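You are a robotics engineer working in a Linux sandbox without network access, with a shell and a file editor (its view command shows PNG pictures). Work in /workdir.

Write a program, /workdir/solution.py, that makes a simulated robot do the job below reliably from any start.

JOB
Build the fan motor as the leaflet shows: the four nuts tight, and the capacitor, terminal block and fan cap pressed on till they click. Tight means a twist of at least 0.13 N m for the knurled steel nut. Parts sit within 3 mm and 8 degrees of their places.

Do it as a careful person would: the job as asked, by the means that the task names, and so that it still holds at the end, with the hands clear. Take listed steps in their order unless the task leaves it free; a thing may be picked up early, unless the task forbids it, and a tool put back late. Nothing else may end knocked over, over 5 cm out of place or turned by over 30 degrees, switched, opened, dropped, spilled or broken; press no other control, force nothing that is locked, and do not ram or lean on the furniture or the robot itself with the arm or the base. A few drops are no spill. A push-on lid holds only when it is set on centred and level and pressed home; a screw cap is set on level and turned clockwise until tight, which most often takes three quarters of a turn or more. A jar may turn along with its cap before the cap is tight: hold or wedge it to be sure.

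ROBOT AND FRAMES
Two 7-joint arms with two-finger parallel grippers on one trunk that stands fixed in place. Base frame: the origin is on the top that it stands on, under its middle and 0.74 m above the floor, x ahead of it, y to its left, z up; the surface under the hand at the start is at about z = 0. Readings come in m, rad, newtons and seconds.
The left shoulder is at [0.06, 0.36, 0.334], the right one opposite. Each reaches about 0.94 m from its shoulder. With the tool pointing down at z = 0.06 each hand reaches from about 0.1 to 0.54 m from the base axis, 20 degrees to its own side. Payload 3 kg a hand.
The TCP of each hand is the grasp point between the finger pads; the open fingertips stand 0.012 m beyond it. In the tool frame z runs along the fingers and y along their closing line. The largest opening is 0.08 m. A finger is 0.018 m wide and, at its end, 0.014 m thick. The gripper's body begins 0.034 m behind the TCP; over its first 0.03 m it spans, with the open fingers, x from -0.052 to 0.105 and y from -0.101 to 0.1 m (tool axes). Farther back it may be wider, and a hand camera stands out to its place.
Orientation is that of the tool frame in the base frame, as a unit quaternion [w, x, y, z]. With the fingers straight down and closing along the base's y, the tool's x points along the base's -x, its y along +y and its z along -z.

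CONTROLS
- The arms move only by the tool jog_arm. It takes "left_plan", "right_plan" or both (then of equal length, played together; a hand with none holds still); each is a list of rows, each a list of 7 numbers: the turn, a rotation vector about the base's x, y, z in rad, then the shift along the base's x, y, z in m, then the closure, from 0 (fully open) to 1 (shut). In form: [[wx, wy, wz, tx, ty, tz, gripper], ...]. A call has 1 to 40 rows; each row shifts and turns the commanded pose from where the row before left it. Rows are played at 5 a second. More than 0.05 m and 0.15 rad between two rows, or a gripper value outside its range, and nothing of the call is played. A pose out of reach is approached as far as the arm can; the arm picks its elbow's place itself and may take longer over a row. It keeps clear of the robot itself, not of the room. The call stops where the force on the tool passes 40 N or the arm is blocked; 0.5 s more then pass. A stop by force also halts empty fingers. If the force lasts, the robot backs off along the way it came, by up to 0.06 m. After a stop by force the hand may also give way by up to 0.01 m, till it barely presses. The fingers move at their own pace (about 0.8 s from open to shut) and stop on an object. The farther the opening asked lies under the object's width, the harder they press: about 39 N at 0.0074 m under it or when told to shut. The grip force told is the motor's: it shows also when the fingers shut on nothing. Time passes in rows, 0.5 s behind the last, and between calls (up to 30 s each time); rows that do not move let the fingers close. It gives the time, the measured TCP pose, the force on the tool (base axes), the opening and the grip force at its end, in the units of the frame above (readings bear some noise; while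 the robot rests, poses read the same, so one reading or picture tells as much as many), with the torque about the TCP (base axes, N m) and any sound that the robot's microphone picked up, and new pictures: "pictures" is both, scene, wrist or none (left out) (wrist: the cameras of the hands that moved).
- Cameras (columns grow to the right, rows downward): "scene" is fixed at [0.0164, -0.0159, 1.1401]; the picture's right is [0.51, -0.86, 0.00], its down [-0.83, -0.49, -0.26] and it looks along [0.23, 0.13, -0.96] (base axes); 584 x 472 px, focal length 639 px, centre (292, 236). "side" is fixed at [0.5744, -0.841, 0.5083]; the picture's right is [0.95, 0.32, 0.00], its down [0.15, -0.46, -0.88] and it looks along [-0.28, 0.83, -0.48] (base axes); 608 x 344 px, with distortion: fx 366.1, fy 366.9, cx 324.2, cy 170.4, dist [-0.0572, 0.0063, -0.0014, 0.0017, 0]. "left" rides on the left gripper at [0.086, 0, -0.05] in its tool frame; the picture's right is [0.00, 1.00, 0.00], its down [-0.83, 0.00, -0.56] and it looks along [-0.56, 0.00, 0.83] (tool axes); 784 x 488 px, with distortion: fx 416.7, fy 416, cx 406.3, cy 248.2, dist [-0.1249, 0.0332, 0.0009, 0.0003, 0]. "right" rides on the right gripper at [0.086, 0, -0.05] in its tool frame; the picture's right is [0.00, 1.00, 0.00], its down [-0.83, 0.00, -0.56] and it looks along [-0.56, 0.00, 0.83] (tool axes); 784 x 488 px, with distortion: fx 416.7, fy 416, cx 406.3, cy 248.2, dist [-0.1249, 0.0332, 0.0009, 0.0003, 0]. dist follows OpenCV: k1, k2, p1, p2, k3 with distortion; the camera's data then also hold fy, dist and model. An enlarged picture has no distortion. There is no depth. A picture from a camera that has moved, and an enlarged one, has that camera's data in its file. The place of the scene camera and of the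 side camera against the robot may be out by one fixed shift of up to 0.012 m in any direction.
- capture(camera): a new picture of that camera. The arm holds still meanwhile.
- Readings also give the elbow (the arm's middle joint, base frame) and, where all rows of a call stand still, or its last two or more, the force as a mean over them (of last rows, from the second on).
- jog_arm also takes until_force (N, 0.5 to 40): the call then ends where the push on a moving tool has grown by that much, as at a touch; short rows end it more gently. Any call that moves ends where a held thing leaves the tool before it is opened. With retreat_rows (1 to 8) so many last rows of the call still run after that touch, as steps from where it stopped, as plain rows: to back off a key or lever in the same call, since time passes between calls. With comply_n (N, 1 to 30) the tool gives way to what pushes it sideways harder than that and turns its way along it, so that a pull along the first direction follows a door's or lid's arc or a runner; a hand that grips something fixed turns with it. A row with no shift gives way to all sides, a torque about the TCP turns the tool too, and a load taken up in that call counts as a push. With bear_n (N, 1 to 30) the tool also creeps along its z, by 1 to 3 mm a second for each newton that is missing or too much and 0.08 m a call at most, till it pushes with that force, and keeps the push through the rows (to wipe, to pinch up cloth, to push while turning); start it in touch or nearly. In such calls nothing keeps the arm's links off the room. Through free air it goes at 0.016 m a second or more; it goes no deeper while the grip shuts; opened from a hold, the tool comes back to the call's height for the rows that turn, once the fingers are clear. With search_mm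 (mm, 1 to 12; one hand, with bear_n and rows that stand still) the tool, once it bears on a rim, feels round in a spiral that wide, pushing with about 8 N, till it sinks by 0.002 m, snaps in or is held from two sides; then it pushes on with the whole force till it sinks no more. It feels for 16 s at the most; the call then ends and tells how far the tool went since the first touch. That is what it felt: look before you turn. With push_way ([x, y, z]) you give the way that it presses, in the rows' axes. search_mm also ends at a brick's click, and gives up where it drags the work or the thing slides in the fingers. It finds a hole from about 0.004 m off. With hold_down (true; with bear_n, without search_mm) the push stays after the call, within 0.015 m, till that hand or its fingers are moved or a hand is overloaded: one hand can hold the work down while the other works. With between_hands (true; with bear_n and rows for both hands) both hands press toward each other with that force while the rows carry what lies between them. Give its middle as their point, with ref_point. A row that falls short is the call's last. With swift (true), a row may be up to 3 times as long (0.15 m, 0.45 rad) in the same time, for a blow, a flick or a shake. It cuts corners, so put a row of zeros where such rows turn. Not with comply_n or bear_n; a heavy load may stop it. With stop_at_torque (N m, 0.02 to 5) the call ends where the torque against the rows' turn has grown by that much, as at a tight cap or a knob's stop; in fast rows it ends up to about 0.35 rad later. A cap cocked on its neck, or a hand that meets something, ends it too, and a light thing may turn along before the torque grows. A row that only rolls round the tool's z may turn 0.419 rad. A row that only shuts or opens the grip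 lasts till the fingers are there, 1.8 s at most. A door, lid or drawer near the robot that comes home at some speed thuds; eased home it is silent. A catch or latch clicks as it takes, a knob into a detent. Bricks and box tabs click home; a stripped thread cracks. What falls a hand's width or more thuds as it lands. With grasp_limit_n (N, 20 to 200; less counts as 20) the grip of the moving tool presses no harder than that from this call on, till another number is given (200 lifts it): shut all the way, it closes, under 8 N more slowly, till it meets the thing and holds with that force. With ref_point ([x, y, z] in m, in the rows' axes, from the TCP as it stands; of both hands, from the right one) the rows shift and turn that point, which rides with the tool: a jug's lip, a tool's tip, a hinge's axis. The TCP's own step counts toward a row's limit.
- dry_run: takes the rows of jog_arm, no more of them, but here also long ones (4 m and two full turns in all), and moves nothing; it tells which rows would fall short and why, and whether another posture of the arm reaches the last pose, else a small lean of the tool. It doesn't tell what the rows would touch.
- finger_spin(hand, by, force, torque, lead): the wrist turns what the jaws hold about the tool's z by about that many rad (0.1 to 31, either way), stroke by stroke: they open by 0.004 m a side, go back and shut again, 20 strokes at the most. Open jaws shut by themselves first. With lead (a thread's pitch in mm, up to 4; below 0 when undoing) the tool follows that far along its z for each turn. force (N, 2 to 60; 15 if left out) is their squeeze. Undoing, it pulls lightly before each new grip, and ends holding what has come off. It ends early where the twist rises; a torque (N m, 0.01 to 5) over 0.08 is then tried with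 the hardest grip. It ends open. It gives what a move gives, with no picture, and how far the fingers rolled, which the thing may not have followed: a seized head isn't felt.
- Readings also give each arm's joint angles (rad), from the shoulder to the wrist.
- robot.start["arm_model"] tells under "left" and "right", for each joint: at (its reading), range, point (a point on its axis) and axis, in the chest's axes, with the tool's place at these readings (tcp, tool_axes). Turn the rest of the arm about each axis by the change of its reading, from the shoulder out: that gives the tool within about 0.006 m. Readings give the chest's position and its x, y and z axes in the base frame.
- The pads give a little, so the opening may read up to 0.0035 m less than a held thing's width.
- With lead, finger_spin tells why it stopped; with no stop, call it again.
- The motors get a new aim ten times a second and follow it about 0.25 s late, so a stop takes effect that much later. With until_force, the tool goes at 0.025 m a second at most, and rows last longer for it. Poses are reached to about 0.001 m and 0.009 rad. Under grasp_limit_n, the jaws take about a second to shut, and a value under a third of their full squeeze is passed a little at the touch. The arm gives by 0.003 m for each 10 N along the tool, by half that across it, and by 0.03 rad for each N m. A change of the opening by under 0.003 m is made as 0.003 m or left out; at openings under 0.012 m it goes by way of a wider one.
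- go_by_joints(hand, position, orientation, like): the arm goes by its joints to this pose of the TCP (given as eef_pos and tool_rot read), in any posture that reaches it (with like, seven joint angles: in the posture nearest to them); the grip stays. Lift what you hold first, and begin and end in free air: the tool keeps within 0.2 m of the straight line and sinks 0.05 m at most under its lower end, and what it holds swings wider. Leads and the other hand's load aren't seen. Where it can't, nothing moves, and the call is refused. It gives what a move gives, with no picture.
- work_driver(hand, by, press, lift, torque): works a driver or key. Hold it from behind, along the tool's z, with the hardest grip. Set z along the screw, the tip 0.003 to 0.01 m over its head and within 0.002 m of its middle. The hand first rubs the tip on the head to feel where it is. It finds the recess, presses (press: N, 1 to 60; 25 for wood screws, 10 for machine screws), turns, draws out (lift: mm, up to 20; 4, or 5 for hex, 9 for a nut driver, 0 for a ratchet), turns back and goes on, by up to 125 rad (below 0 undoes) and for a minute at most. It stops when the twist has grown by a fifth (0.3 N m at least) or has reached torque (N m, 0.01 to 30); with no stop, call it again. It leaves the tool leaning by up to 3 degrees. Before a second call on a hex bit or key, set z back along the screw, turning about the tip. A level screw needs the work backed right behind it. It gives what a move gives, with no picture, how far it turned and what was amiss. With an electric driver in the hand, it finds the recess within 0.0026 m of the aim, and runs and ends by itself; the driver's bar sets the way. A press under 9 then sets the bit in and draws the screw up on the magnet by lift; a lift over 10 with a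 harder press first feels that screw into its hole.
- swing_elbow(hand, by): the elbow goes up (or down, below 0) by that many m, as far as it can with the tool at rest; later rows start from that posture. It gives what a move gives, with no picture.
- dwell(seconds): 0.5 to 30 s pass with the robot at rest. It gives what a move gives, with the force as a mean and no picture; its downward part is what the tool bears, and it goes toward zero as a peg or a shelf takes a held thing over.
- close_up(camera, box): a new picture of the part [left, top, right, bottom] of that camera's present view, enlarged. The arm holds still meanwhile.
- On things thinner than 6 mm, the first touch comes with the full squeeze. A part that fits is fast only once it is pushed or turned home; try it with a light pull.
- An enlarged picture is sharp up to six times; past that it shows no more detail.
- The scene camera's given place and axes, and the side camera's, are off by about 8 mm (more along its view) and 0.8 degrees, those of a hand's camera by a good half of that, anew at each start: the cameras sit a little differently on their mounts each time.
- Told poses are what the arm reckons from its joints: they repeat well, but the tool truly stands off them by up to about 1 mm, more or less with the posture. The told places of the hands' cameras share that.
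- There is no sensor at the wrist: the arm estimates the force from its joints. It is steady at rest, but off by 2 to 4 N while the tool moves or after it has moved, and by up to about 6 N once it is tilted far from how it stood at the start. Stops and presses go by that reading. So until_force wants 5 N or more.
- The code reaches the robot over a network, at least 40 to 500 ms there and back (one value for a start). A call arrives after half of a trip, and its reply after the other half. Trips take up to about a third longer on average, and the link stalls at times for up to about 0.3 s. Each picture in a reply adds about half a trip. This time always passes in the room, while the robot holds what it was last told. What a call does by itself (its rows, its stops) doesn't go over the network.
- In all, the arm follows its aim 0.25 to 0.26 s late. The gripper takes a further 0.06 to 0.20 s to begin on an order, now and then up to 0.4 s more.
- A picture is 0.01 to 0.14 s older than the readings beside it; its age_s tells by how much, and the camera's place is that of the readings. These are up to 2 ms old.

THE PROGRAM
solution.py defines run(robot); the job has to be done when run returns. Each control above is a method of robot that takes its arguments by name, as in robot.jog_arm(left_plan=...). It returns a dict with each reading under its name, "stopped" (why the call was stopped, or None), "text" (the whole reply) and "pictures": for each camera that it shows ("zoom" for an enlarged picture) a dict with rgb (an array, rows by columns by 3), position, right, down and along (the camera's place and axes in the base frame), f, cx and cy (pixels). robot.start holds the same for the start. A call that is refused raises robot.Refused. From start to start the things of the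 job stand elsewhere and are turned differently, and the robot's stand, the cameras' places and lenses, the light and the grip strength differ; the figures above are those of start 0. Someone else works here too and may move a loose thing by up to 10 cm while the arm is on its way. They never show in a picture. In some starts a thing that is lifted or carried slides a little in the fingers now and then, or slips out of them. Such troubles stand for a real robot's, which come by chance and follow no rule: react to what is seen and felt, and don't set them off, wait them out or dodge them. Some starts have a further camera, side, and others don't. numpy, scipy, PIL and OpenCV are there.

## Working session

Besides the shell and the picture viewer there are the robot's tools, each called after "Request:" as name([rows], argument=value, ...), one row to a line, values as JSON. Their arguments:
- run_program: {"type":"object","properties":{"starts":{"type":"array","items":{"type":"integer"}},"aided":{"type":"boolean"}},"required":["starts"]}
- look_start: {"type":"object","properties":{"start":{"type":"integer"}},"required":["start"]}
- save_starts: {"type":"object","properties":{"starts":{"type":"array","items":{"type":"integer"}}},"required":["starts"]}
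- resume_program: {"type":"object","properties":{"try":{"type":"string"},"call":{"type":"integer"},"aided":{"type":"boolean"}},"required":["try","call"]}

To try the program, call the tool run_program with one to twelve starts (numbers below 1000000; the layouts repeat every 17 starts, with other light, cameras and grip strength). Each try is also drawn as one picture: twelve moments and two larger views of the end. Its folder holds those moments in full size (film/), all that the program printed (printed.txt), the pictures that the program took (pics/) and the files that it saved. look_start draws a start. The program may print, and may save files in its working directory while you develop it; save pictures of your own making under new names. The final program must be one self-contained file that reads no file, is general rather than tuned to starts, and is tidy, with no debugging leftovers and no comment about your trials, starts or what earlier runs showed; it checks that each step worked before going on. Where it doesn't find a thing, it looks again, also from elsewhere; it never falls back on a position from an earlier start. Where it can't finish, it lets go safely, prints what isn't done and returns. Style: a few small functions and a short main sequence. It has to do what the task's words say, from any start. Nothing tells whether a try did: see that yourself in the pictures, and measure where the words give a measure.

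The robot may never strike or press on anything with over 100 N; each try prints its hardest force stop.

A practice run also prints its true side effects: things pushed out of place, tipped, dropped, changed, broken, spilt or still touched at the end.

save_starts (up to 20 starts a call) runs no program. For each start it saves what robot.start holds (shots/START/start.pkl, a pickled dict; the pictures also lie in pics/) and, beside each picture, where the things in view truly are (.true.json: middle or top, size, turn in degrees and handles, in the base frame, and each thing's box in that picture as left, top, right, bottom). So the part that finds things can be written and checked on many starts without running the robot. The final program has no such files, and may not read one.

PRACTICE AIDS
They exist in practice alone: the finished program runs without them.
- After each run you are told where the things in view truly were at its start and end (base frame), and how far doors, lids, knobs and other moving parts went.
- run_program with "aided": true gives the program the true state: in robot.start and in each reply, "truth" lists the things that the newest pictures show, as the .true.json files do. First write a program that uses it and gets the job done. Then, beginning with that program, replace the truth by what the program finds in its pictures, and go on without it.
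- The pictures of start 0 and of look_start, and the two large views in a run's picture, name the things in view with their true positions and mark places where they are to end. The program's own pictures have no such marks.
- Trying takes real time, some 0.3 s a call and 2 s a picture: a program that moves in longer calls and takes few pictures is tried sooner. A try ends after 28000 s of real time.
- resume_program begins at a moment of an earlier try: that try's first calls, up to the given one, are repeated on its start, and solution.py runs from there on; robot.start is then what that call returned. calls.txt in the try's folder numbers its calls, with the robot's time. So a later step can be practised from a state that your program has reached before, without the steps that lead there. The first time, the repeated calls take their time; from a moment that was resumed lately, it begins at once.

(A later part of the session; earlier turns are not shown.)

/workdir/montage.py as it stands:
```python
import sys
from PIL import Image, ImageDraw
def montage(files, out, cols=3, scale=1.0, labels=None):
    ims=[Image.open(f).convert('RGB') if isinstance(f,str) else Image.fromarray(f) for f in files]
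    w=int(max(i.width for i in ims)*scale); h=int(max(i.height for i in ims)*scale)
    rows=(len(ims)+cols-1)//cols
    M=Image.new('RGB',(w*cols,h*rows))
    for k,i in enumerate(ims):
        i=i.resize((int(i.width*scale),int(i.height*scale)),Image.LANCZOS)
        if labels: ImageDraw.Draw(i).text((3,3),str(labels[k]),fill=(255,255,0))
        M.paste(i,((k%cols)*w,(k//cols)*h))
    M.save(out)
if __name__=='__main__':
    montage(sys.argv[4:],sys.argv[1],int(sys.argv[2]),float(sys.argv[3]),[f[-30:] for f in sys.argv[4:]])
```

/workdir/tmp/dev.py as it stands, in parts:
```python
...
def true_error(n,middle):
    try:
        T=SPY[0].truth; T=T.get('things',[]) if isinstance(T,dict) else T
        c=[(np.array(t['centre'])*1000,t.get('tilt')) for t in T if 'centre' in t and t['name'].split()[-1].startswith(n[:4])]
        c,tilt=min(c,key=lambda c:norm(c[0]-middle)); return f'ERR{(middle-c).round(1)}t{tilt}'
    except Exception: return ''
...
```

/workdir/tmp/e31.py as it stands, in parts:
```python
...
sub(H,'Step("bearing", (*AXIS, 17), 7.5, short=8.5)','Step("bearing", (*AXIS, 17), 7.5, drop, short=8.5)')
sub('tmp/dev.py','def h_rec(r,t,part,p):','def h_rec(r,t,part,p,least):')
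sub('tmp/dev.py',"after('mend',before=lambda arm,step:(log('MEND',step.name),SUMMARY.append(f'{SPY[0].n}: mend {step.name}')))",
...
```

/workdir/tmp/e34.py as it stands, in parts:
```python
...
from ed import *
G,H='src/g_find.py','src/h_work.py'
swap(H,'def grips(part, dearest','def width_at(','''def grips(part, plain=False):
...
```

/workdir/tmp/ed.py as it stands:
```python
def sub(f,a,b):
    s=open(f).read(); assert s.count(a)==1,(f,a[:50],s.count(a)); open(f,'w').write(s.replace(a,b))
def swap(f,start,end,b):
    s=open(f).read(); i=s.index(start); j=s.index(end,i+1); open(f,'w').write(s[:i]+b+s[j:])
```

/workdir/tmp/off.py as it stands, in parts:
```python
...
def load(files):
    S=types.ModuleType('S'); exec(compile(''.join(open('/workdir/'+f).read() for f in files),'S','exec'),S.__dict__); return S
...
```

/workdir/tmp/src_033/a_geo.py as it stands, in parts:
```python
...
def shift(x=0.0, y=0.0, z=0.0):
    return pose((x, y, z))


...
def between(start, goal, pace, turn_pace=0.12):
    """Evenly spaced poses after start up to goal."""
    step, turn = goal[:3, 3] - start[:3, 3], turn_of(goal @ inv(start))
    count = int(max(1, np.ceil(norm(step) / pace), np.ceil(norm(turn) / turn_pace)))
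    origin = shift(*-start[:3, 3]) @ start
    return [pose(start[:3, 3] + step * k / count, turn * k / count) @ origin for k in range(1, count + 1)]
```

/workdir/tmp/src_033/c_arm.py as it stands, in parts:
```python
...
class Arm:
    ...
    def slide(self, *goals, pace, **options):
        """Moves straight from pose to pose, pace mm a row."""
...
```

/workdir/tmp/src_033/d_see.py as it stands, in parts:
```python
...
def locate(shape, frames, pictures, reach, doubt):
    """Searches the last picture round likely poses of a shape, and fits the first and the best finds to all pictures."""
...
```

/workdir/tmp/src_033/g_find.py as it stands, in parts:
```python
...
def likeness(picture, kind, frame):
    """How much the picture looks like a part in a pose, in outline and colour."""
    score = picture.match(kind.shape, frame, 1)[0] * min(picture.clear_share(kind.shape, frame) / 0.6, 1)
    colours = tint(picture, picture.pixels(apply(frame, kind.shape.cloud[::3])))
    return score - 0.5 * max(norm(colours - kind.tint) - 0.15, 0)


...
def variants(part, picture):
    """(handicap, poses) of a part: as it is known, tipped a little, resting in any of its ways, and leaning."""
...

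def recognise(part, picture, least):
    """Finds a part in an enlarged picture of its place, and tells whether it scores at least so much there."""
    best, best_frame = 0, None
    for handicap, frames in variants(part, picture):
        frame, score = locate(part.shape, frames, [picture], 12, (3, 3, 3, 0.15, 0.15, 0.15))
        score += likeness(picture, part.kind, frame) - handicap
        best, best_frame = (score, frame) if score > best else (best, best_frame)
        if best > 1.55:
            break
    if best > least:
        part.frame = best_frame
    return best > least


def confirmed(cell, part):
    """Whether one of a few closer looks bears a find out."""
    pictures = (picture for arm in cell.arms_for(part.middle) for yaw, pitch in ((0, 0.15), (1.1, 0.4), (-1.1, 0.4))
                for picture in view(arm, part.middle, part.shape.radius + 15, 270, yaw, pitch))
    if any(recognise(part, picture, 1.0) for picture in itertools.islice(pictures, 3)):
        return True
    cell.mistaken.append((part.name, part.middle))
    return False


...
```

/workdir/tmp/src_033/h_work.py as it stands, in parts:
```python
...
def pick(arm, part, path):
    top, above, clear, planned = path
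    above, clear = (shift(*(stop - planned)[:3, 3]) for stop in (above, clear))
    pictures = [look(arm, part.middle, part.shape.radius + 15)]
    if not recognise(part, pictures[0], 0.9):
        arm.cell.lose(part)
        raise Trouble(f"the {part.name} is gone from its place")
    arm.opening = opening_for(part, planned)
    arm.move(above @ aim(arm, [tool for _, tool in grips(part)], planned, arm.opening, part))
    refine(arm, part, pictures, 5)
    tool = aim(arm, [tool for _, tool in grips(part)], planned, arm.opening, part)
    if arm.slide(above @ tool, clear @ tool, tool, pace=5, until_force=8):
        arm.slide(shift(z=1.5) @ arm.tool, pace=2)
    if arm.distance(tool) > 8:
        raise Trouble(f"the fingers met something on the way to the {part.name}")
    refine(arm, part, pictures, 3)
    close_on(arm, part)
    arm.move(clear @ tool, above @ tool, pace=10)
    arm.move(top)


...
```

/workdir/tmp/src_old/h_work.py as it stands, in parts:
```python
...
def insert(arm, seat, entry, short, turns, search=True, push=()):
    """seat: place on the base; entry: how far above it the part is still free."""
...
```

```bash
cd /workdir; grep -h "see recognise cap " runs/03[0-3]_*/log.txt | sed 's/.*like//' | cut -c1-200 | head -40; python3 -c "
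import json
d=json.load(open('shots/0/pics/000_scene.true.json')); T=d['things'] if isinstance(d,dict) else d
print([t['name'] for t in T])"; cat runs/033_start72/printed.txt | tail -5
```

```text
 0.89 clear 1.0 [ 173.2  -375.69    0.08   17.34    7.98    0.03] ERR[ 46.3 120.2  -5.9]t90 [1.82]
 0.81 clear 1.0 [ 230.79 -250.31    1.79    5.49 -505.89    1.28] ERR[-175.6  -10.3  -11.1]t90 [0.76, 1.74]
 0.79 clear 1.0 [ 408.2  -198.38    5.59    0.19   -0.38  200.03] ERR[  20.2 -214.4  -24.4]t0 [1.68]
 0.77 clear 1.0 [133.86 -85.84  -0.65  -0.65 -27.   -99.81] ERR[-240.3 -110.8  -30.7]t1 [1.6]
 0.77 clear 1.0 [ 353.63 -191.37    6.02    3.59   -2.57  200.01] ERR[  39.6 -120.4  -24. ]t1 [1.63]
 0.9 clear 1.0 [ 175.33 -375.81    0.83   -4.84   -3.64    0.07] ERR[-206.7 -214.8  -29.2]t1 [1.83]
 0.78 clear 1.0 [ 205.63  -80.8    -0.88   -3.52   -1.4  1569.07] ERR[-176.4   80.2  -30.9]t1 [1.65]
 0.67 clear 1.0 [  205.31   -79.54     7.35 -1760.9    736.12  1752.79] ERR[-181.6   86.4  -29.7]t1 [0.65, 0.87, 0.56, 0.57, 1.53, 0.56, 0.96, 0.67, 0.64, 0.86, 0.53, 0.98, np.float64(0.49), 1.07, 0.5
 0.74 clear 1.0 [  205.24   -79.55     7.29 -1750.2    729.72  1763.02] ERR[-181.7   86.4  -29.7]t1 [1.58]
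 0.79 clear 1.0 [  204.82   -82.88    -0.82    -4.5     -5.13 -1673.69] ERR[-177.2   78.2  -30.8]t1 [1.68]
 0.77 clear 1.0 [221.21 -10.58  -1.32  -1.11   1.34 100.04] ERR[-153.8    9.4  -31.3]t3 [1.62]
 0.73 clear 1.0 [  320.27   -34.59     7.97 -1207.75  1236.49  1183.05] ERR[-47.6 -51.6 -29.2]t0 [0.9, 0.91, 0.89, 1.52, 1.52, 1.05, np.float64(0.7), 0.91, 0.8, 0.78, 0.82, 0.81, 0.4, 0.46, 0.82, 0.81
 0.81 clear 1.0 [ 273.78 -123.94   12.82 -409.8  1526.23  413.82] ERR[ -88.2 -144.4  -24.1]t0 [1.75]
 0.74 clear 1.0 [  188.53   -48.69    -1.       1.49    -1.64 -1994.  ] ERR[-179.5  -72.7  -31. ]t0 [1.62]
 0.78 clear 1.0 [ 230.62 -250.29    2.09    2.92 -504.44    1.29] ERR[-175.8  -10.3  -10.8]t90 [0.71, 1.71]
 0.85 clear 1.0 [ 229.62 -249.88    1.72   -2.78 -494.88   -0.15] ERR[-150.7 -280.9  -28.1]t0 [1.79]
 0.82 clear 1.0 [ 229.45 -249.24    1.02    0.89 -493.4     0.77] ERR[-150.9 -280.2  -28.8]t0 [1.77]
 0.74 clear 1.0 [  190.64   -17.47    -1.54    -2.69     0.43 -1142.32] ERR[-186.3  -48.5  -30.5]t0 [1.59]
 0.73 clear 1.0 [ 149.71 -135.46   -1.96   -3.46   -2.02  100.12] ERR[-161.3 -134.4  -32. ]t0 [1.55]
 0.78 clear 1.0 [ 133.    -87.2    -0.59   -1.77   -4.81 -199.96] ERR[-241.  -112.2  -30.6]t0 [1.67]
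 0.82 clear 1.0 [ 274.03 -116.42    5.26    0.32    1.69  -99.63] ERR[ -90.  -145.4  -24.7]t1 [1.72]
 0.79 clear 1.0 [152.84  33.38   0.31  -6.91  -2.65  -0.01] ERR[-135.2    7.4  -30.7]t0 [1.69]
 0.79 clear 1.0 [ 352.92 -191.26    5.64    1.61   -0.23  200.  ] ERR[  38.9 -120.3  -24.4]t0 [1.7]
 0.8 clear 1.0 [ 250.6  -117.78    3.69   -0.8    -0.12 -199.97] ERR[ -63.4 -146.8  -26.3]t1 [1.7]
 0.72 clear 1.0 [ 126.87 -208.78   -1.61   -5.32    0.71    0.03] ERR[-259.1 -135.7  -31.6]t1 [1.56]
 0.77 clear 1.0 [  204.66   -49.67    -1.62     0.28     3.94 -2154.22] ERR[-181.3   23.3  -31.6]t1 [1.59]
 0.79 clear 1.0 [ 256.95 -132.86    5.43   -0.71   -0.04  100.02] ERR[ -46.  -118.9  -24.6]t1 [1.67]
 0.77 clear 1.0 [ 231.74 -165.      4.57   -4.62    0.45 -200.06] ERR[ -78.3 -212.   -25.4]t1 [1.62]
 0.8 clear 1.0 [ 401.47 -300.65    5.07    2.64    1.59  200.09] ERR[   6.5 -249.7  -24.9]t1 [1.67]
 0.74 clear 1.0 [ 174.63 -100.57   -0.66   -3.84    0.72  200.06] ERR[-187.4  -25.5  -30.7]t1 [1.59]
['motor base', 'ball bearing', 'ball bearing', 'small wound stator', 'rotor', 'distance sleeve', 'distance sleeve', 'distance sleeve', 'distance sleeve', 'end shield', 'white fan', 'knurled steel nut', 'knurled steel nut', 'knurled steel nut', 'knurled steel nut', 'capacitor']
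The fan motor is built.
calls 674 cpu 295 | 577: stopped in row 8 (left hand): the held thing left the tool; ; 578: a part slipped out of the fingers; 621: a part slipped out of the fingers
```

```bash
cd /workdir; awk '/STEP 14/{f=1} /STEP 15/{f=0} f' runs/033_start72/log.txt | cut -c1-260 | tail -32; for s in 70 71 74 79; do echo == $s; grep -n -B3 -A2 "force on the tool\|passed 40\|40 N" runs/033_start$s/log.txt | cut -c1-260 | head -12; done
```

```text
[573 1312s cpu263 w2106]   see refine capacitor fit 0.86 like 0.85 clear 1.0 [  231.18  -108.44     7.07    -1.7     -2.9  -1996.28] d [-0.27 -0.31  0.7 ] ERR[-0.8  0.6  0.6]t0
[575 1316s cpu263 w2110]   see refine capacitor fit 0.9 like 0.79 clear 0.99 [  231.32  -108.7      5.82     1.64     7.13 -1996.32] d [ 0.19 -0.47 -1.26] ERR[-0.6  0.2 -0.7]t0
[576 1318s cpu263 w2111]   gripped capacitor 23.6 want 24.8 N 39.4 [ 2.1 -1.1  0.1]
[577 1320s cpu263 w2113]    > jog_arm  stopped in row 8 (left hand): the held thing left the tool; the commanded pose is now the measured one
[577 1320s cpu263 w2113] TROUBLE stopped in row 8 (left hand): the held thing left the tool; the commanded pose is now the measured one in advance take_part pick move
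[578 1322s cpu263 w2115] TROUBLE a part slipped out of the fingers in move slide jog _cmd command
[581 1325s cpu263 w2117] FIND capacitor [ 232.78 -111.21  186.99]
[583 1327s cpu265 w2122]   cand capacitor
[583 1327s cpu265 w2122]   cand capacitor 0.76@[ 229. -108.   36.]
[586 1332s cpu266 w2128]   see recognise capacitor fit 0 like 0.82 clear 1.0 [ 230.89 -109.17    5.98    2.99   -0.05   -0.15] ERR[-0.1  0.8 -0.5]t0 [1.37, 1.39, 0.6, 0.48, 0.56, 0.59, 0.61, 0.41, 1.7]
[588 1340s cpu268 w2136] PICK left capacitor [ 230.89 -109.25   30.48] top [ 230.88 -109.59  210.  ] tool [  230.89  -109.31    51.98 -2768.29  1479.68     2.14] slant [0. 0. 0.] [ 1.56  0.04 -0.34  2.37  0.01  0.74 -2.92]
[589 1340s cpu268 w2138]   see recognise capacitor fit 0 like 0.82 clear 1.0 [ 230.18 -109.58    6.94   -0.83    2.51   99.86] ERR[-0.8  0.4  0.4]t0 [1.69]
[591 1342s cpu268 w2140]   see refine capacitor fit 0.91 like 0.83 clear 1.0 [ 230.45 -109.09    6.54   -0.36    2.89   99.86] d [ 0.28  0.48 -0.41] ERR[-0.5  0.9  0. ]t0
[593 1346s cpu268 w2143]   see refine capacitor fit 0.51 like 0.79 clear 0.99 [ 230.37 -108.86    5.92   -2.09    1.07   99.86] d [-0.12  0.26 -0.61] ERR[-0.6  1.2 -0.6]t0
[594 1347s cpu268 w2144]   gripped capacitor 23.8 want 24.77 N 39.4 [2.4 0.8 0.8]
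[596 1351s cpu268 w2148] INSTALL left capacitor (62, 24, 12)
[598 1354s cpu269 w2152]   see check_load capacitor fit 0.95 like 0.66 clear 0.99 [287.29  26.35 162.85  -3.5    3.04 -75.09] d [ 0.54 -0.33  0.09] ERR[-0.6  0.4 -0.7]t0
[598 1354s cpu269 w2152]   held capacitor gap 23.8 [    0.21    -0.     -47.29     1.09    -0.65 -2064.03] change [-0.   -0.31  0.   -0.   -0.   -0.  ]
[599 1354s cpu270 w2155]   see check_base base fit 0.9 like 0.42 clear 0.44 [  268.64    90.4     -0.3     -0.98     0.59 -1658.16] d [ 0.41  0.21 -0.3 ] ERR[-0.3  0.4 -0.3]t0
[601 1357s cpu270 w2159]   see check_load capacitor fit 0.93 like 0.7 clear 0.99 [287.52  26.28  31.71  -7.1    4.78 -92.82] d [ 0.24 -0.47  0.1 ] ERR[-0.4  0.4  0.2]t0
[601 1357s cpu270 w2159]   held capacitor gap 23.8 [    0.21    -0.31   -47.29     1.09    -0.65 -2064.03] change [ 0.    0.01  0.   -0.   -0.   -0.  ]
[602 1357s cpu271 w2162]   see check_base base fit 0.76 like 0.27 clear 0.3 [  268.73    90.46    -0.26    -1.       0.26 -1658.98] d [ 0.12  0.09 -0.26] ERR[-0.2  0.5 -0.3]t0
[603 1361s cpu271 w2168]    > jog_arm {'until_force': 7} stopped in row 8 (left hand): 
[603 1361s cpu271 w2168]      at [287.2  26.   69.8] [ 1.6 -0.5  1.4] [0.08, 0.29, 0.0] gap 23.8
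[604 1362s cpu271 w2170]      at [287.6  26.4  69.3] [2.2 3.2 9. ] [0.05, 0.3, 0.02] gap 23.8
[605 1364s cpu271 w2176]    > jog_arm {'bear_n': 10, 'search_mm': 3} the left tool went since the first touch: [0.0004, 0.0008, -0.0054]
[605 1364s cpu271 w2176]    > jog_arm {'bear_n': 10, 'search_mm': 3} stopped in row 2 (left hand): it sank and bears again, or is held from two sides; the commanded pose is now the measured one
[605 1364s cpu271 w2176]      at [287.9  27.1  63.8] [ 2.2  1.4 -0.6] [-0.31, 0.36, 0.08] gap 23.8
[605 1364s cpu271 w2176]   lowered [0.88 0.75 4.76] [ 2.2  1.4 -0.6] [ 0.92  0.21  0.04  2.7  -0.01  0.22 -3.33] ''
[606 1366s cpu271 w2180]    > jog_arm {'bear_n': 12} heard: snap
[606 1366s cpu271 w2180]      at [288.2  27.1  60. ] [0.5 1.4 6.1] [-0.05, 0.33, 0.07] gap 23.8
[607 1368s cpu271 w2182]   let go 27.7 [ 1.4 -0.2 -1.7] 'snap'
== 70
330-[471 1119s cpu177 w1694] PICK right capacitor [ 213.31 -159.74   11.6 ] top [203.74 -74.81 210.  ] tool [ 211.8  -146.33   17.01 1808.5  2023.73 -480.51] slant [0. 0. 0.] [ 1.11 -0.22  0.11  2.62 -0.21  1.21 -3.48]
331-[472 1119s cpu177 w1695]   see recognise capacitor fit 0 like 0.86 clear 1.0 [  216.75  -185.57    11.23 -1293.85  1157.62  1288.53] ERR[ 0.  -1.2 -0.9]t90 [1.8]
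332-[474 1120s cpu177 w1698]   see refine capacitor fit 0.85 like 0.87 clear 1.0 [  216.29  -184.34    12.35 -1287.84  1154.26  1290.39] d [-0.42  1.23  1.27] ERR[-0.4  0.   0.4]t90
333:[475 1124s cpu177 w1700]    > jog_arm {'until_force': 8} stopped in row 16 (right hand): the force on the tool passed its limit at 40 N (the readings are from after the stop); the commanded pose is now the measured one
334-[475 1124s cpu177 w1700]      at [ 212.2 -146.8   21.5] [-2.4  0.9  1.2] [-0.26, -0.12, 0.14] gap 42.0
335-[477 1125s cpu177 w1703]   see refine capacitor fit 0.49 like 0.75 clear 1.0 [  216.46  -185.13    11.92 -1296.92  1159.34  1287.59] d [ 0.11 -0.79 -0.65] ERR[-0.3 -0.8 -0.3]t90
== 71
174-[277 597s cpu98 w837]   see check_load bearing fit 0.95 like 0.86 clear 0.94 [  340.6    125.43   125.51     4.37     2.   -2101.18] d [-0.04 -0.05 -0.11] ERR[ 0.6 -0.6 -1. ]t0
175-[277 597s cpu98 w837]   held bearing gap 20.4 [ -0.08   0.51 -15.87  -0.08  -0.33 490.33] change [ 0.    0.01  0.   -0.   -0.    0.  ]
176-[278 597s cpu98 w840]   see check_base base fit 0.84 like 0.63 clear 0.55 [  340.57    89.65    -0.59    -0.13    -1.68 -1572.55] d [-0.19  0.07 -0.59] ERR[ 0.5 -0.3 -0.6]t0
177:[279 605s cpu98 w849]    > jog_arm {'until_force': 7} stopped in row 23 (left hand): the force on the tool passed its limit at 40 N (the readings are from after the stop); the commanded pose is now the measured one
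178-[279 605s cpu98 w849]      at [341.  124.9  97.8] [-2.2 -1.   3. ] [0.06, -0.19, 0.01] gap 20.4
179-[279 605s cpu98 w849]   lowered [ 0.81 -0.26  0.06] [-2.2 -1.   3. ] [ 0.67  0.02  0.02  2.83 -0.01  0.29 -1.88] ''
== 74
360-[520 1189s cpu193 w1808] PICK right block [168.17 -96.98   8.77] top [189.93 -76.7  115.  ] tool [  168.75  -103.64    18.31 -2043.6   1874.41   501.46] slant [0. 0. 0.] [ 1.21 -0.14  0.06  2.92  2.04  0.2  -2.4 ]
361-[521 1189s cpu194 w1810]   see recognise block fit 0 like 0.81 clear 1.0 [ 167.75  -89.18    7.73 1596.08   82.43   68.68]  [np.float64(1.75)]
362-[523 1190s cpu194 w1812]   see refine block fit 0.74 like 0.85 clear 1.0 [ 167.66  -88.94    6.83 1579.12   67.88   72.75] d [-0.15  0.23 -0.73] 
363:[524 1194s cpu194 w1815]    > jog_arm {'until_force': 8} stopped in row 14 (right hand): the force on the tool passed its limit at 40 N (the readings are from after the stop); the commanded pose is now the measured one
364-[524 1194s cpu194 w1815]      at [ 169.3 -106.5   21. ] [ 1.4 -0.1  5.3] [-0.52, 0.19, -0.04] gap 42.9
365-[526 1194s cpu194 w1818]   see refine block fit 0.82 like 0.8 clear 1.0 [ 167.7   -89.22    7.13 1572.24   76.62   75.32] d [ 0.11 -0.28  0.36] 
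== 79
53-[109 203s cpu53 w381]      at [288.1 145.1  64.1] [-0.9 -1.3 -5.3] [0.21, -0.02, -0.03] gap 57.5
54-[110 204s cpu53 w383]      at [288.5 145.   62.4] [ 3.1  1.8 -4.6] [0.15, 0.04, 0.0] gap 57.5
55-[111 212s cpu53 w395]    > jog_arm {'bear_n': 10, 'search_mm': 3} the left tool went since the first touch: [-0.0004, -0.0008, -0.0129]
56:[111 212s cpu53 w395]    > jog_arm {'bear_n': 10, 'search_mm': 3} stopped in row 2 (left hand): the force on the tool passed its limit at 40 N (the readings are from after the stop); the commanded pose is now the measured one
57-[111 212s cpu53 w395]      at [288.2 144.1  49.4] [-1.7 -1.9 -6. ] [0.28, -0.3, -0.02] gap 57.5
58-[111 212s cpu53 w395]   lowered [ 0.31 -0.35 -6.33] [-1.7 -1.9 -6. ] [ 0.32  0.16  0.27  2.93 -0.61  0.07 -0.28] ''
```

```bash
cd /workdir; python3 - <<'E'
import sys; sys.path.insert(0,'tmp')
from ed import *
swap('src/g_find.py','def recognise','def confirmed','''def recognise(part, picture, least):
    """Finds a part in an enlarged picture of its place, and tells whether it scores at least so much there."""
    finds = []
    for handicap, frames in variants(part, picture):
        frame, score = locate(part.shape, frames, [picture], 12, (3, 3, 3, 0.15, 0.15, 0.15))
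        finds.append((score + likeness(picture, part.kind, frame) - handicap, frame))
    # The outline of an upright nut also fits one with its collar up, but not the other way round.
    score, frame = max(finds, key=lambda find: find[0] + 0.2 * (part.name == "nut" and find[1][2, 2] < -0.9))
    if score > least:
        part.frame = frame
    return score > least


''')
sub('src/h_work.py','''    if arm.slide(above @ tool, clear @ tool, tool, pace=5, until_force=8):''','''    if arm.slide(above @ tool, clear @ tool, *between(shift(z=8) @ tool, tool, 1.5), pace=5, until_force=8):''')
sub('tmp/dev.py',"t['name'].split()[-1].startswith(n[:4])]","t['name'].split()[-1].startswith(n[:4]) and n!='cap']")
E
for s in 70 73 81 84; do echo == $s; grep -n -B5 -A1 "TROUBLE" runs/033_start$s/log.txt | grep -v "^--" | grep -i -B5 -A1 "TROUBLE.*\(fan\|fell short\|left the nut\)" | cut -c1-250 | head -24; done
```

```text
== 70
363-[515 1195s cpu187 w1811] STEP 15 fan
364-[517 1200s cpu188 w1817] PICK left fan [ 423.35 -291.85   12.09] top [ 423.03 -291.15  210.  ] tool [ 423.32 -291.77   27.09  612.26 3078.04   -7.15] slant [0. 0. 0.] [ 1.04  0.74  0.03  1.28 -0.02  1.11  0.68]
365-[518 1200s cpu188 w1819]   see recognise fan fit 0 like 0.85 clear 1.0 [ 423.13 -291.68    6.33   -0.54    2.32 1085.54] ERR[ 0.1 -0.7  0.3]t0 [1.8]
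366-[520 1202s cpu188 w1822]   see refine fan fit 0.92 like 0.84 clear 1.0 [ 423.32 -291.79    5.75    2.79    3.33 1085.05] d [ 0.21 -0.13 -0.58] ERR[ 0.4 -0.8 -0.2]t0
367-[522 1206s cpu188 w1827]   see refine fan fit 0.81 like 0.71 clear 0.97 [ 423.31 -291.82    5.78    4.67    3.39 1085.26] d [ 0.   -0.04  0.02] ERR[ 0.4 -0.8 -0.2]t0
368:[523 1208s cpu188 w1828] TROUBLE the fingers missed the fan in take_part pick close_on
369-[532 1226s cpu189 w1845] PICK right fan [ 423.36 -291.84   13.78] top [ 423.36 -291.84  210.  ] tool [  423.36  -291.84    28.78   612.89 -3081.23    -0.  ] slant [0. 0. 0.] [ 0.17 -0.34  0.02  2.79  0.01  0.7  -0.21]
== 73
427-[609 1327s cpu231 w2008]   see refine fan fit 0.67 like 0.67 clear 0.97 [ 362.29 -464.89   -0.35   -4.05    0.91  201.42] d [-0.09  0.04  0.34] ERR[-0.7 -0.9 -0.3]t1
428-[610 1328s cpu231 w2009]   gripped fan 20.3 want 21.99 N 42.6 [ 2.2 -1.4  0.6]
429-[612 1332s cpu231 w2015] INSTALL right fan (-35, 0, 94)
430-[615 1335s cpu231 w2022]   see check_load fan fit 0.33 like 0.26 clear 0.76 [290.01  26.73 188.42  -2.67  11.96 936.46] d [-0.65 -0.56  0.62] ERR[ 2.1 -0.2  0.4]t0
431-[615 1335s cpu231 w2022]   see check_load fan fit 0.33 like 0.26 clear 0.76 [290.01  26.73 188.42  -2.67  11.96 936.46] d [-0.65 -0.56  0.62] ERR[ 2.1 -0.2  0.4]t0
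432:[615 1335s cpu231 w2022] TROUBLE the fan is not seen in the hand in advance install check_load
433-[616 1337s cpu231 w2024] INSTALL right fan (-35, 0, 94)
434-[618 1341s cpu232 w2033]   see check_load fan fit 0.35 like 0.33 clear 0.76 [  292.83    26.29   187.63   -27.15    -7.05 -2836.76] d [ 2.01 -0.13 -0.11] ERR[-1.   1.3 -0.4]t0
435-[618 1341s cpu232 w2034]   see check_load fan fit 0.35 like 0.33 clear 0.76 [  292.83    26.29   187.63   -27.15    -7.05 -2836.76] d [ 2.01 -0.13 -0.11] ERR[-1.   1.3 -0.4]t0
436:[618 1341s cpu232 w2034] TROUBLE the fan is not seen in the hand in advance install check_load
437-[619 1342s cpu232 w2035] INSTALL right fan (-35, 0, 94)
== 81
478-[695 1838s cpu362 w2630]   see refine fan fit 0.5 like 0.66 clear 0.98 [ 298.57 -473.77   -1.42   -2.36   -0.55  624.3 ] d [-0.04 -0.01 -0.03] ERR[ 0.6 -0.8 -1.4]t1
479-[696 1841s cpu362 w2633]   gripped fan 20.7 want 21.93 N 43.2 [-0.1  0.1  3.7]
480-[698 1845s cpu362 w2638] INSTALL right fan (-35, 0, 94)
481-[704 1856s cpu363 w2651]   see check_load fan fit 0.31 like 0.2 clear 0.74 [  356.4     42.64   187.93     7.74   -15.49 -2676.06] d [-0.37  2.12  0.3 ] ERR[-0.7  0.7 -0.1]t0
482-[704 1856s cpu363 w2651]   see check_load fan fit 0.31 like 0.2 clear 0.74 [  356.4     42.64   187.93     7.74   -15.49 -2676.06] d [-0.37  2.12  0.3 ] ERR[-0.7  0.7 -0.1]t0
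483:[704 1856s cpu363 w2651] TROUBLE the fan is not seen in the hand in advance install check_load
484-[705 1858s cpu363 w2654] INSTALL right fan (-35, 0, 94)
485-[707 1863s cpu364 w2663]   see check_load fan fit 0.29 like 0.13 clear 0.75 [ 355.8    40.    187.95  -32.95   -2.29 -148.07] d [-0.43 -0.65  0.32] ERR[-0.2  0.3  1. ]t0
486-[707 1863s cpu364 w2663]   see check_load fan fit 0.29 like 0.13 clear 0.75 [ 355.8    40.    187.95  -32.95   -2.29 -148.07] d [-0.43 -0.65  0.32] ERR[-0.2  0.3  1. ]t0
487:[707 1863s cpu364 w2663] TROUBLE the fan is not seen in the hand in advance install check_load
488-[708 1865s cpu364 w2666] INSTALL right fan (-35, 0, 94)
== 84
288:[416 991s cpu149 w1416] TROUBLE out of the left arm's reach in build advance take_part reach
289-[423 1023s cpu154 w1441] PICK right nut [ -23.46 -127.32   11.03] top [ -14.01 -137.38  140.  ] tool [  -22.37  -128.48    18.95 -2798.45  1211.3    280.78] slant [0. 0. 0.] [ 1.11 -0.19  0.44  2.88 -2.48 -0.36  1.75]
290-[424 1023s cpu156 w1445]   see recognise nut fit 0 like 0.47 clear 1.0 [ -27.79 -135.17    9.77 -745.59 1448.01  424.9 ] ERR[ 1.  -2.7  0.5]t90 [0.96, 1.05, 0.53, 0.92, 0.57, 0.89, 0.45, 0.62, 0.48, 0.7, 0.59, 0.6, 0.61, 0.62, 0.56, 0.57, 0.54, 0
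291-[425 1027s cpu156 w1448]    > jog_arm  right hand out of reach, approached as far as the arm can: row 3 (row 3: joint 4 at its end (1 is at the shoulder); short by 0.019 m and 0.0 rad)
292-[426 1028s cpu156 w1448]    > jog_arm  right hand out of reach, approached as far as the arm can: row 1 (row 1: joint 4 at its end (1 is at the shoulder); short by 0.016 m and 0.0 rad)
293:[426 1028s cpu156 w1448] TROUBLE the right hand fell short in advance take_part pick move
294-[452 1085s cpu162 w1497] PICK right nut [ -23.04 -130.74    9.5 ] top [  -8.58 -146.23  175.  ] tool [  -21.95  -131.91    17.45 -1178.15 -2710.91  -118.21] slant [0. 0. 0.] [ 1.42 -0.31  0.19  2.85 -2.72 -0.47 -1.08]
295-[453 1085s cpu164 w1500]   see recognise nut fit 0 like 0.46 clear 1.0 [ -29.22 -133.27    8.29 -867.88 1330.03  278.61] ERR[-0.5 -0.8 -0.8]t90 [0.86, 1.02, 0.62, 0.95, 0.57, 0.88, 0.57, 0.65, 0.64, 0.58, 0.83, 0.56, 0.54, 0.66, 0.52, 0.48, 0.53,
296-[454 1089s cpu164 w1503]    > jog_arm  right hand out of reach, approached as far as the arm can: row 4 (row 4: the arm can't take that pose from this posture; short by 0.021 m and 0.0 rad)
297-[455 1090s cpu164 w1504]    > jog_arm  right hand out of reach, approached as far as the arm can: row 1 (row 1: joint 4 at its end (1 is at the shoulder); short by 0.018 m and 0.0 rad)
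298:[455 1090s cpu164 w1504] TROUBLE the right hand fell short in advance take_part pick move
299-[476 1126s cpu168 w1537] PICK right nut [ -24.49 -128.81    8.22] top [ -30.88 -134.83  115.  ] tool [  -25.59  -129.84    17.02 -1094.29  2754.26   104.  ] slant [0. 0. 0.] [ 2.4   0.05 -0.11  2.75  2.62 -0.38 -1.11]
--
336-[547 1292s cpu223 w1813]    > jog_arm {'until_force': 7} stopped in row 8 (left hand): 
337-[547 1292s cpu223 w1813]      at [309.7 -14.5  98.5] [-0.2 -0.8 -1.8] [-0.03, 0.04, 0.06] gap 16.6
338-[548 1294s cpu223 w1816]      at [309.8 -14.3  95.7] [-3.2  3.2 10.4] [0.02, 0.05, 0.15] gap 16.6
339-[548 1294s cpu223 w1816]   lowered [-0.36 -0.52 -0.17] [-3.2  3.2 10.4] [ 1.01  0.2  -0.03  2.56  0.01  0.38  1.51] ''
340-[549 1295s cpu223 w1819]   let go 24.6 [-0.2 -1.6 -2.3] ''
341:[550 1300s cpu223 w1830] TROUBLE the hand has left the nut in install screw run_down stroke
342-[554 1307s cpu223 w1835] MEND nut
```

```bash
cd /workdir; python3 montage.py tmp/m.png 3 0.55 runs/033_start70/o522_fan.jpg runs/033_start73/o615_fan.jpg runs/033_start81/o704_fan.jpg $(ls runs/033_start70/o5[3-4]*fan.jpg | sed -n '3p;4p') runs/033_start73/o618_fan.jpg; grep -h "check_load fan" runs/03[23]_*/log.txt | awk '{print $9, $11}' | sort -n | tr '\n' ';'; echo; grep -h -A6 "gripped fan" runs/03[0-3]_*/log.txt | grep gripped | awk '{print $7}' | sort -n | tr '\n' ' '; sed -n 368,378p runs/033_start70/log.txt | cut -c1-200; sed -n 436,456p runs/033_start73/log.txt | cut -c1-200; sed -n 326,350p runs/033_start84/log.txt | cut -c1-220
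```

```text
0.29 0.13;0.29 0.13;0.31 0.2;0.31 0.2;0.32 0.2;0.33 0.26;0.33 0.26;0.34 0.22;0.35 0.22;0.35 0.33;0.35 0.33;0.36 0.24;0.36 0.25;0.36 0.25;0.37 0.22;0.37 0.28;0.4 0.33;0.4 0.33;0.43 0.29;0.43 0.31;0.43 0.31;0.45 0.26;0.46 0.33;0.46 0.33;0.47 0.32;0.47 0.32;0.48 0.3;0.48 0.3;0.67 0.52;0.71 0.56;0.73 0.47;0.74 0.42;0.76 0.54;0.76 0.57;0.78 0.51;0.78 0.52;0.78 0.56;0.78 0.61;0.8 0.53;0.8 0.54;0.8 0.56;0.81 0.49;0.81 0.51;0.82 0.51;0.82 0.53;0.82 0.54;0.82 0.55;0.82 0.58;0.82 0.59;0.82 0.62;0.84 0.56;0.84 0.56;0.84 0.59;0.85 0.54;
20.3 20.3 20.4 20.4 20.5 20.5 20.5 20.5 20.5 20.6 20.6 20.6 20.7 20.7 20.7 20.7 20.9 20.9 21.0 21.0 [523 1208s cpu188 w1828] TROUBLE the fingers missed the fan in take_part pick close_on
[532 1226s cpu189 w1845] PICK right fan [ 423.36 -291.84   13.78] top [ 423.36 -291.84  210.  ] tool [  423.36  -291.84    28.78   612.89 -3081.23    -0.  ] slant [0. 0. 0.] [ 0.17 -0.34  0.02  2.79  
[533 1226s cpu189 w1846]   see recognise fan fit 0 like 0.85 clear 1.0 [ 423.58 -292.04    5.92    1.1    -1.13 1086.71] ERR[ 0.6 -1.  -0.1]t0 [1.8]
[535 1228s cpu189 w1849]   see refine fan fit 0.95 like 0.82 clear 1.0 [ 423.75 -292.07    5.04   -0.17   -2.8  1086.56] d [ 0.16 -0.04 -0.87] ERR[ 0.7 -1.1 -1. ]t0
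[537 1231s cpu189 w1854]   see refine fan fit 0.39 like 0.61 clear 0.83 [ 423.73 -292.09    5.09    0.36   -2.63 1086.58] d [-0.02 -0.02  0.05] ERR[ 0.7 -1.1 -0.9]t3
[538 1233s cpu189 w1855]   gripped fan 20.5 want 21.67 N 42.5 [-1.7  0.2  1.5]
[540 1236s cpu190 w1860] INSTALL right fan (-35, 0, 94)
[542 1239s cpu190 w1866]   see check_load fan fit 0.47 like 0.32 clear 0.77 [ 364.57  125.35  186.64   11.41   -0.1  2021.25] d [ 0.56  0.49 -0.19] ERR[ 1.6 -0.7 -0.4]t0
[542 1239s cpu190 w1866]   see check_load fan fit 0.47 like 0.32 clear 0.77 [ 364.57  125.35  186.64   11.41   -0.1  2021.25] d [ 0.56  0.49 -0.19] ERR[ 1.6 -0.7 -0.4]t0
[542 1239s cpu190 w1867]   held fan gap 20.5 [ -0.79  -0.   -23.12   0.85   2.33 696.96] change [ 0.   -0.37  0.   -0.   -0.    0.  ]
[543 1239s cpu192 w1873]   see check_base base fit 0.74 like 0.18 clear 0.33 [  359.49    90.71    -0.66    -0.77     3.36 -1712.21] d [ 0.25  0.6  -0.66] ERR[-0.4  0.6 -0.7]t0
[618 1341s cpu232 w2034] TROUBLE the fan is not seen in the hand in advance install check_load
[619 1342s cpu232 w2035] INSTALL right fan (-35, 0, 94)
[621 1345s cpu232 w2041]   see check_load fan fit 0.43 like 0.31 clear 0.77 [ 292.17   24.27  188.66   12.33   -7.15 2186.68] d [ 0.92 -2.57  0.39] ERR[1.2 0.2 0.7]t0
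[621 1345s cpu233 w2042]   see check_load fan fit 0.43 like 0.31 clear 0.77 [ 292.17   24.27  188.66   12.33   -7.15 2186.68] d [ 0.92 -2.57  0.39] ERR[1.2 0.2 0.7]t0
[621 1345s cpu233 w2042]   held fan gap 20.3 [  0.03   0.   -22.81  -0.04  -0.39 202.08] change [ 2.8   0.13 -0.41 -6.5  -5.53 15.86]
[622 1345s cpu234 w2047]   see check_base base fit 0.82 like 0.18 clear 0.36 [  289.36    -8.29    -0.38     0.91     2.07 -1574.99] d [-1.46 -0.33 -0.38] ERR[-0.6  0.6 -0.4]t0
[624 1348s cpu234 w2052]   see check_load fan fit 0.46 like 0.33 clear 0.77 [ 288.87   25.86  125.98   -2.5    -0.01 2173.45] d [ 0.1  -0.44  0.29] ERR[ 0.9 -0.1  1. ]t0
[624 1348s cpu235 w2052]   see check_load fan fit 0.46 like 0.33 clear 0.77 [ 288.87   25.86  125.98   -2.5    -0.01 2173.45] d [ 0.1  -0.44  0.29] ERR[ 0.9 -0.1  1. ]t0
[624 1348s cpu235 w2052]   held fan gap 20.3 [ -2.64   0.28 -22.4    5.88  -6.56 186.22] change [ 0.    0.05 -0.   -0.    0.   -0.  ]
[625 1348s cpu236 w2055]   see check_base base fit 0.69 like 0.15 clear 0.34 [  289.46    -8.47    -0.39     1.02     1.33 -1573.83] d [ 0.1  -0.24 -0.39] ERR[-0.5  0.5 -0.4]t0
[626 1354s cpu236 w2069]    > jog_arm {'until_force': 7} stopped in row 18 (right hand): 
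[626 1354s cpu236 w2069]      at [289.2  29.4 116.1] [ 0.9 -1.2  0.8] [-0.02, 0.22, 0.01] gap 20.3
[626 1354s cpu236 w2069]   lowered [0.62 0.45 0.04] [ 0.9 -1.2  0.8] [ 0.5   0.16  0.51  2.56 -0.22  0.45 -0.81] ''
[627 1356s cpu236 w2072]   let go 24.6 [ 1.  -1.2  0.5] ''
[629 1357s cpu236 w2076]   proud fan 0.39 fit 0.72 like 0.66 clear 0.98 [  -0.52   -0.01    0.35    2.6     0.02 -104.4 ] ERR[ 0.6  0.4 -0.3]t0
[630 1359s cpu236 w2077] STEP 16 cap
[631 1363s cpu238 w2082] PICK right cap [ 352.42 -191.91   12.73] top [ 352.65 -191.87  210.  ] tool [  352.44  -191.91    23.73  2427.48 -1992.18    -1.62] slant [0. 0. 0.] [ 0.51 -0.45  0.01  2.88  
[632 1363s cpu239 w2083]   see recognise cap fit 0 like 0.79 clear 1.0 [ 352.92 -191.26    5.64    1.61   -0.23  200.  ] ERR[  38.9 -120.3  -24.4]t0 [1.7]
[634 1364s cpu239 w2086]   see refine cap fit 0.91 like 0.81 clear 1.0 [ 352.63 -191.33    5.52    3.92   -0.48  199.99] d [-0.29 -0.09 -0.12] ERR[  38.6 -120.4  -24.5]t0
[636 1368s cpu239 w2089]   see refine cap fit 0.79 like 0.77 clear 1.0 [ 352.64 -191.51    5.82    4.42   -2.94  200.01] d [-0.01 -0.18  0.29] ERR[  38.6 -120.5  -24.2]t0
[637 1369s cpu239 w2090]   gripped cap 14.8 want 16.0 N 43.2 [ 1.1 -0.7  0.8]
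[535 1270s cpu219 w1772]   see refine nut fit 0.78 like 0.76 clear 1.0 [ 274.9  -225.72    6.33   -6.3    -7.01 2642.27] d [ 0.27  0.15 -0.86] ERR[-0.1  0.3 -0.2]t0
[537 1274s cpu219 w1776]   see refine nut fit 0.47 like 0.77 clear 1.0 [ 275.04 -225.74    6.06   -6.94    1.45 2642.24] d [ 0.14  0.01 -0.27] ERR[ 0.   0.3 -0.4]t0
[538 1275s cpu219 w1778]   gripped nut 16.6 want 18.0 N 41.0 [-0.3 -2.3 -1.6]
[540 1279s cpu219 w1784] INSTALL left nut (-1, -34, 73)
[542 1283s cpu220 w1791]   see check_load nut fit 0.75 like 0.66 clear 0.95 [  309.32   -14.51   192.65    24.27    14.18 -3111.93] d [-0.59 -0.29  0.52] ERR[ 0.2 -0.6  0.2]t0
[542 1283s cpu220 w1791]   held nut gap 16.5 [   0.28    0.    -18.06    6.41    1.64 2641.17] change [ 0.    0.06  0.   -0.   -0.   -0.  ]
[543 1283s cpu222 w1797]   see check_base base fit 0.89 like 0.69 clear 0.56 [  344.42   -13.61    -0.09     1.43     0.46 -1546.93] d [ 0.83  0.13 -0.09] ERR[ 0.4 -0.7 -0.1]t0
[545 1288s cpu222 w1803]   see check_load nut fit 0.75 like 0.64 clear 0.95 [  309.64   -14.14    91.26    18.99    20.65 -3121.15] d [-0.59 -0.35  0.52] ERR[-0.4 -0.2  0.8]t0
[545 1288s cpu222 w1803]   held nut gap 16.5 [   0.28    0.06  -18.06    6.41    1.64 2641.17] change [ 0.    0.02  0.   -0.   -0.   -0.  ]
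[546 1288s cpu223 w1807]   see check_base base fit 0.83 like 0.7 clear 0.57 [  344.52   -13.58    -0.16     1.64     0.6  -1546.77] d [ 0.07 -0.03 -0.16] ERR[ 0.5 -0.6 -0.2]t0
[547 1292s cpu223 w1813]    > jog_arm {'until_force': 7} stopped in row 8 (left hand): 
[547 1292s cpu223 w1813]      at [309.7 -14.5  98.5] [-0.2 -0.8 -1.8] [-0.03, 0.04, 0.06] gap 16.6
[548 1294s cpu223 w1816]      at [309.8 -14.3  95.7] [-3.2  3.2 10.4] [0.02, 0.05, 0.15] gap 16.6
[548 1294s cpu223 w1816]   lowered [-0.36 -0.52 -0.17] [-3.2  3.2 10.4] [ 1.01  0.2  -0.03  2.56  0.01  0.38  1.51] ''
[549 1295s cpu223 w1819]   let go 24.6 [-0.2 -1.6 -2.3] ''
[550 1300s cpu223 w1830] TROUBLE the hand has left the nut in install screw run_down stroke
[554 1307s cpu223 w1835] MEND nut
[558 1314s cpu226 w1848]   see check_base base fit 0.8 like 0.54 clear 0.46 [  344.7    -13.51     0.03     0.83     0.89 -1547.43] d [0.18 0.02 0.03] ERR[ 0.7 -0.6  0. ]t0
[560 1321s cpu226 w1852]   lowered [ 0.91 -0.31 -0.92] [-0.1 -0.6  0. ] [ 0.91  0.21  0.07  2.56 -0.04  0.37 -1.58] ''
[561 1360s cpu226 w1915]    > finger_spin {'by': 10, 'force': 35, 'torque': 0.17} fingers rolled: 10.001
[561 1360s cpu226 w1915]    > finger_spin {'by': 10, 'force': 35, 'torque': 0.17} strokes: 5
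[561 1360s cpu226 w1915]      at [310.1 -13.4  87.6] [-0.9 -0.1 -1.4] [-0.02, -0.08, 0.08] gap 28.2
[562 1400s cpu226 w1999]    > finger_spin {'by': 10, 'force': 35, 'torque': 0.17} fingers rolled: 10.001
[562 1400s cpu226 w1999]    > finger_spin {'by': 10, 'force': 35, 'torque': 0.17} strokes: 5
[562 1400s cpu226 w1999]      at [308.8 -13.   86.7] [ 0.7 -1.8 -1.5] [0.22, 0.13, 0.15] gap 28.1
```

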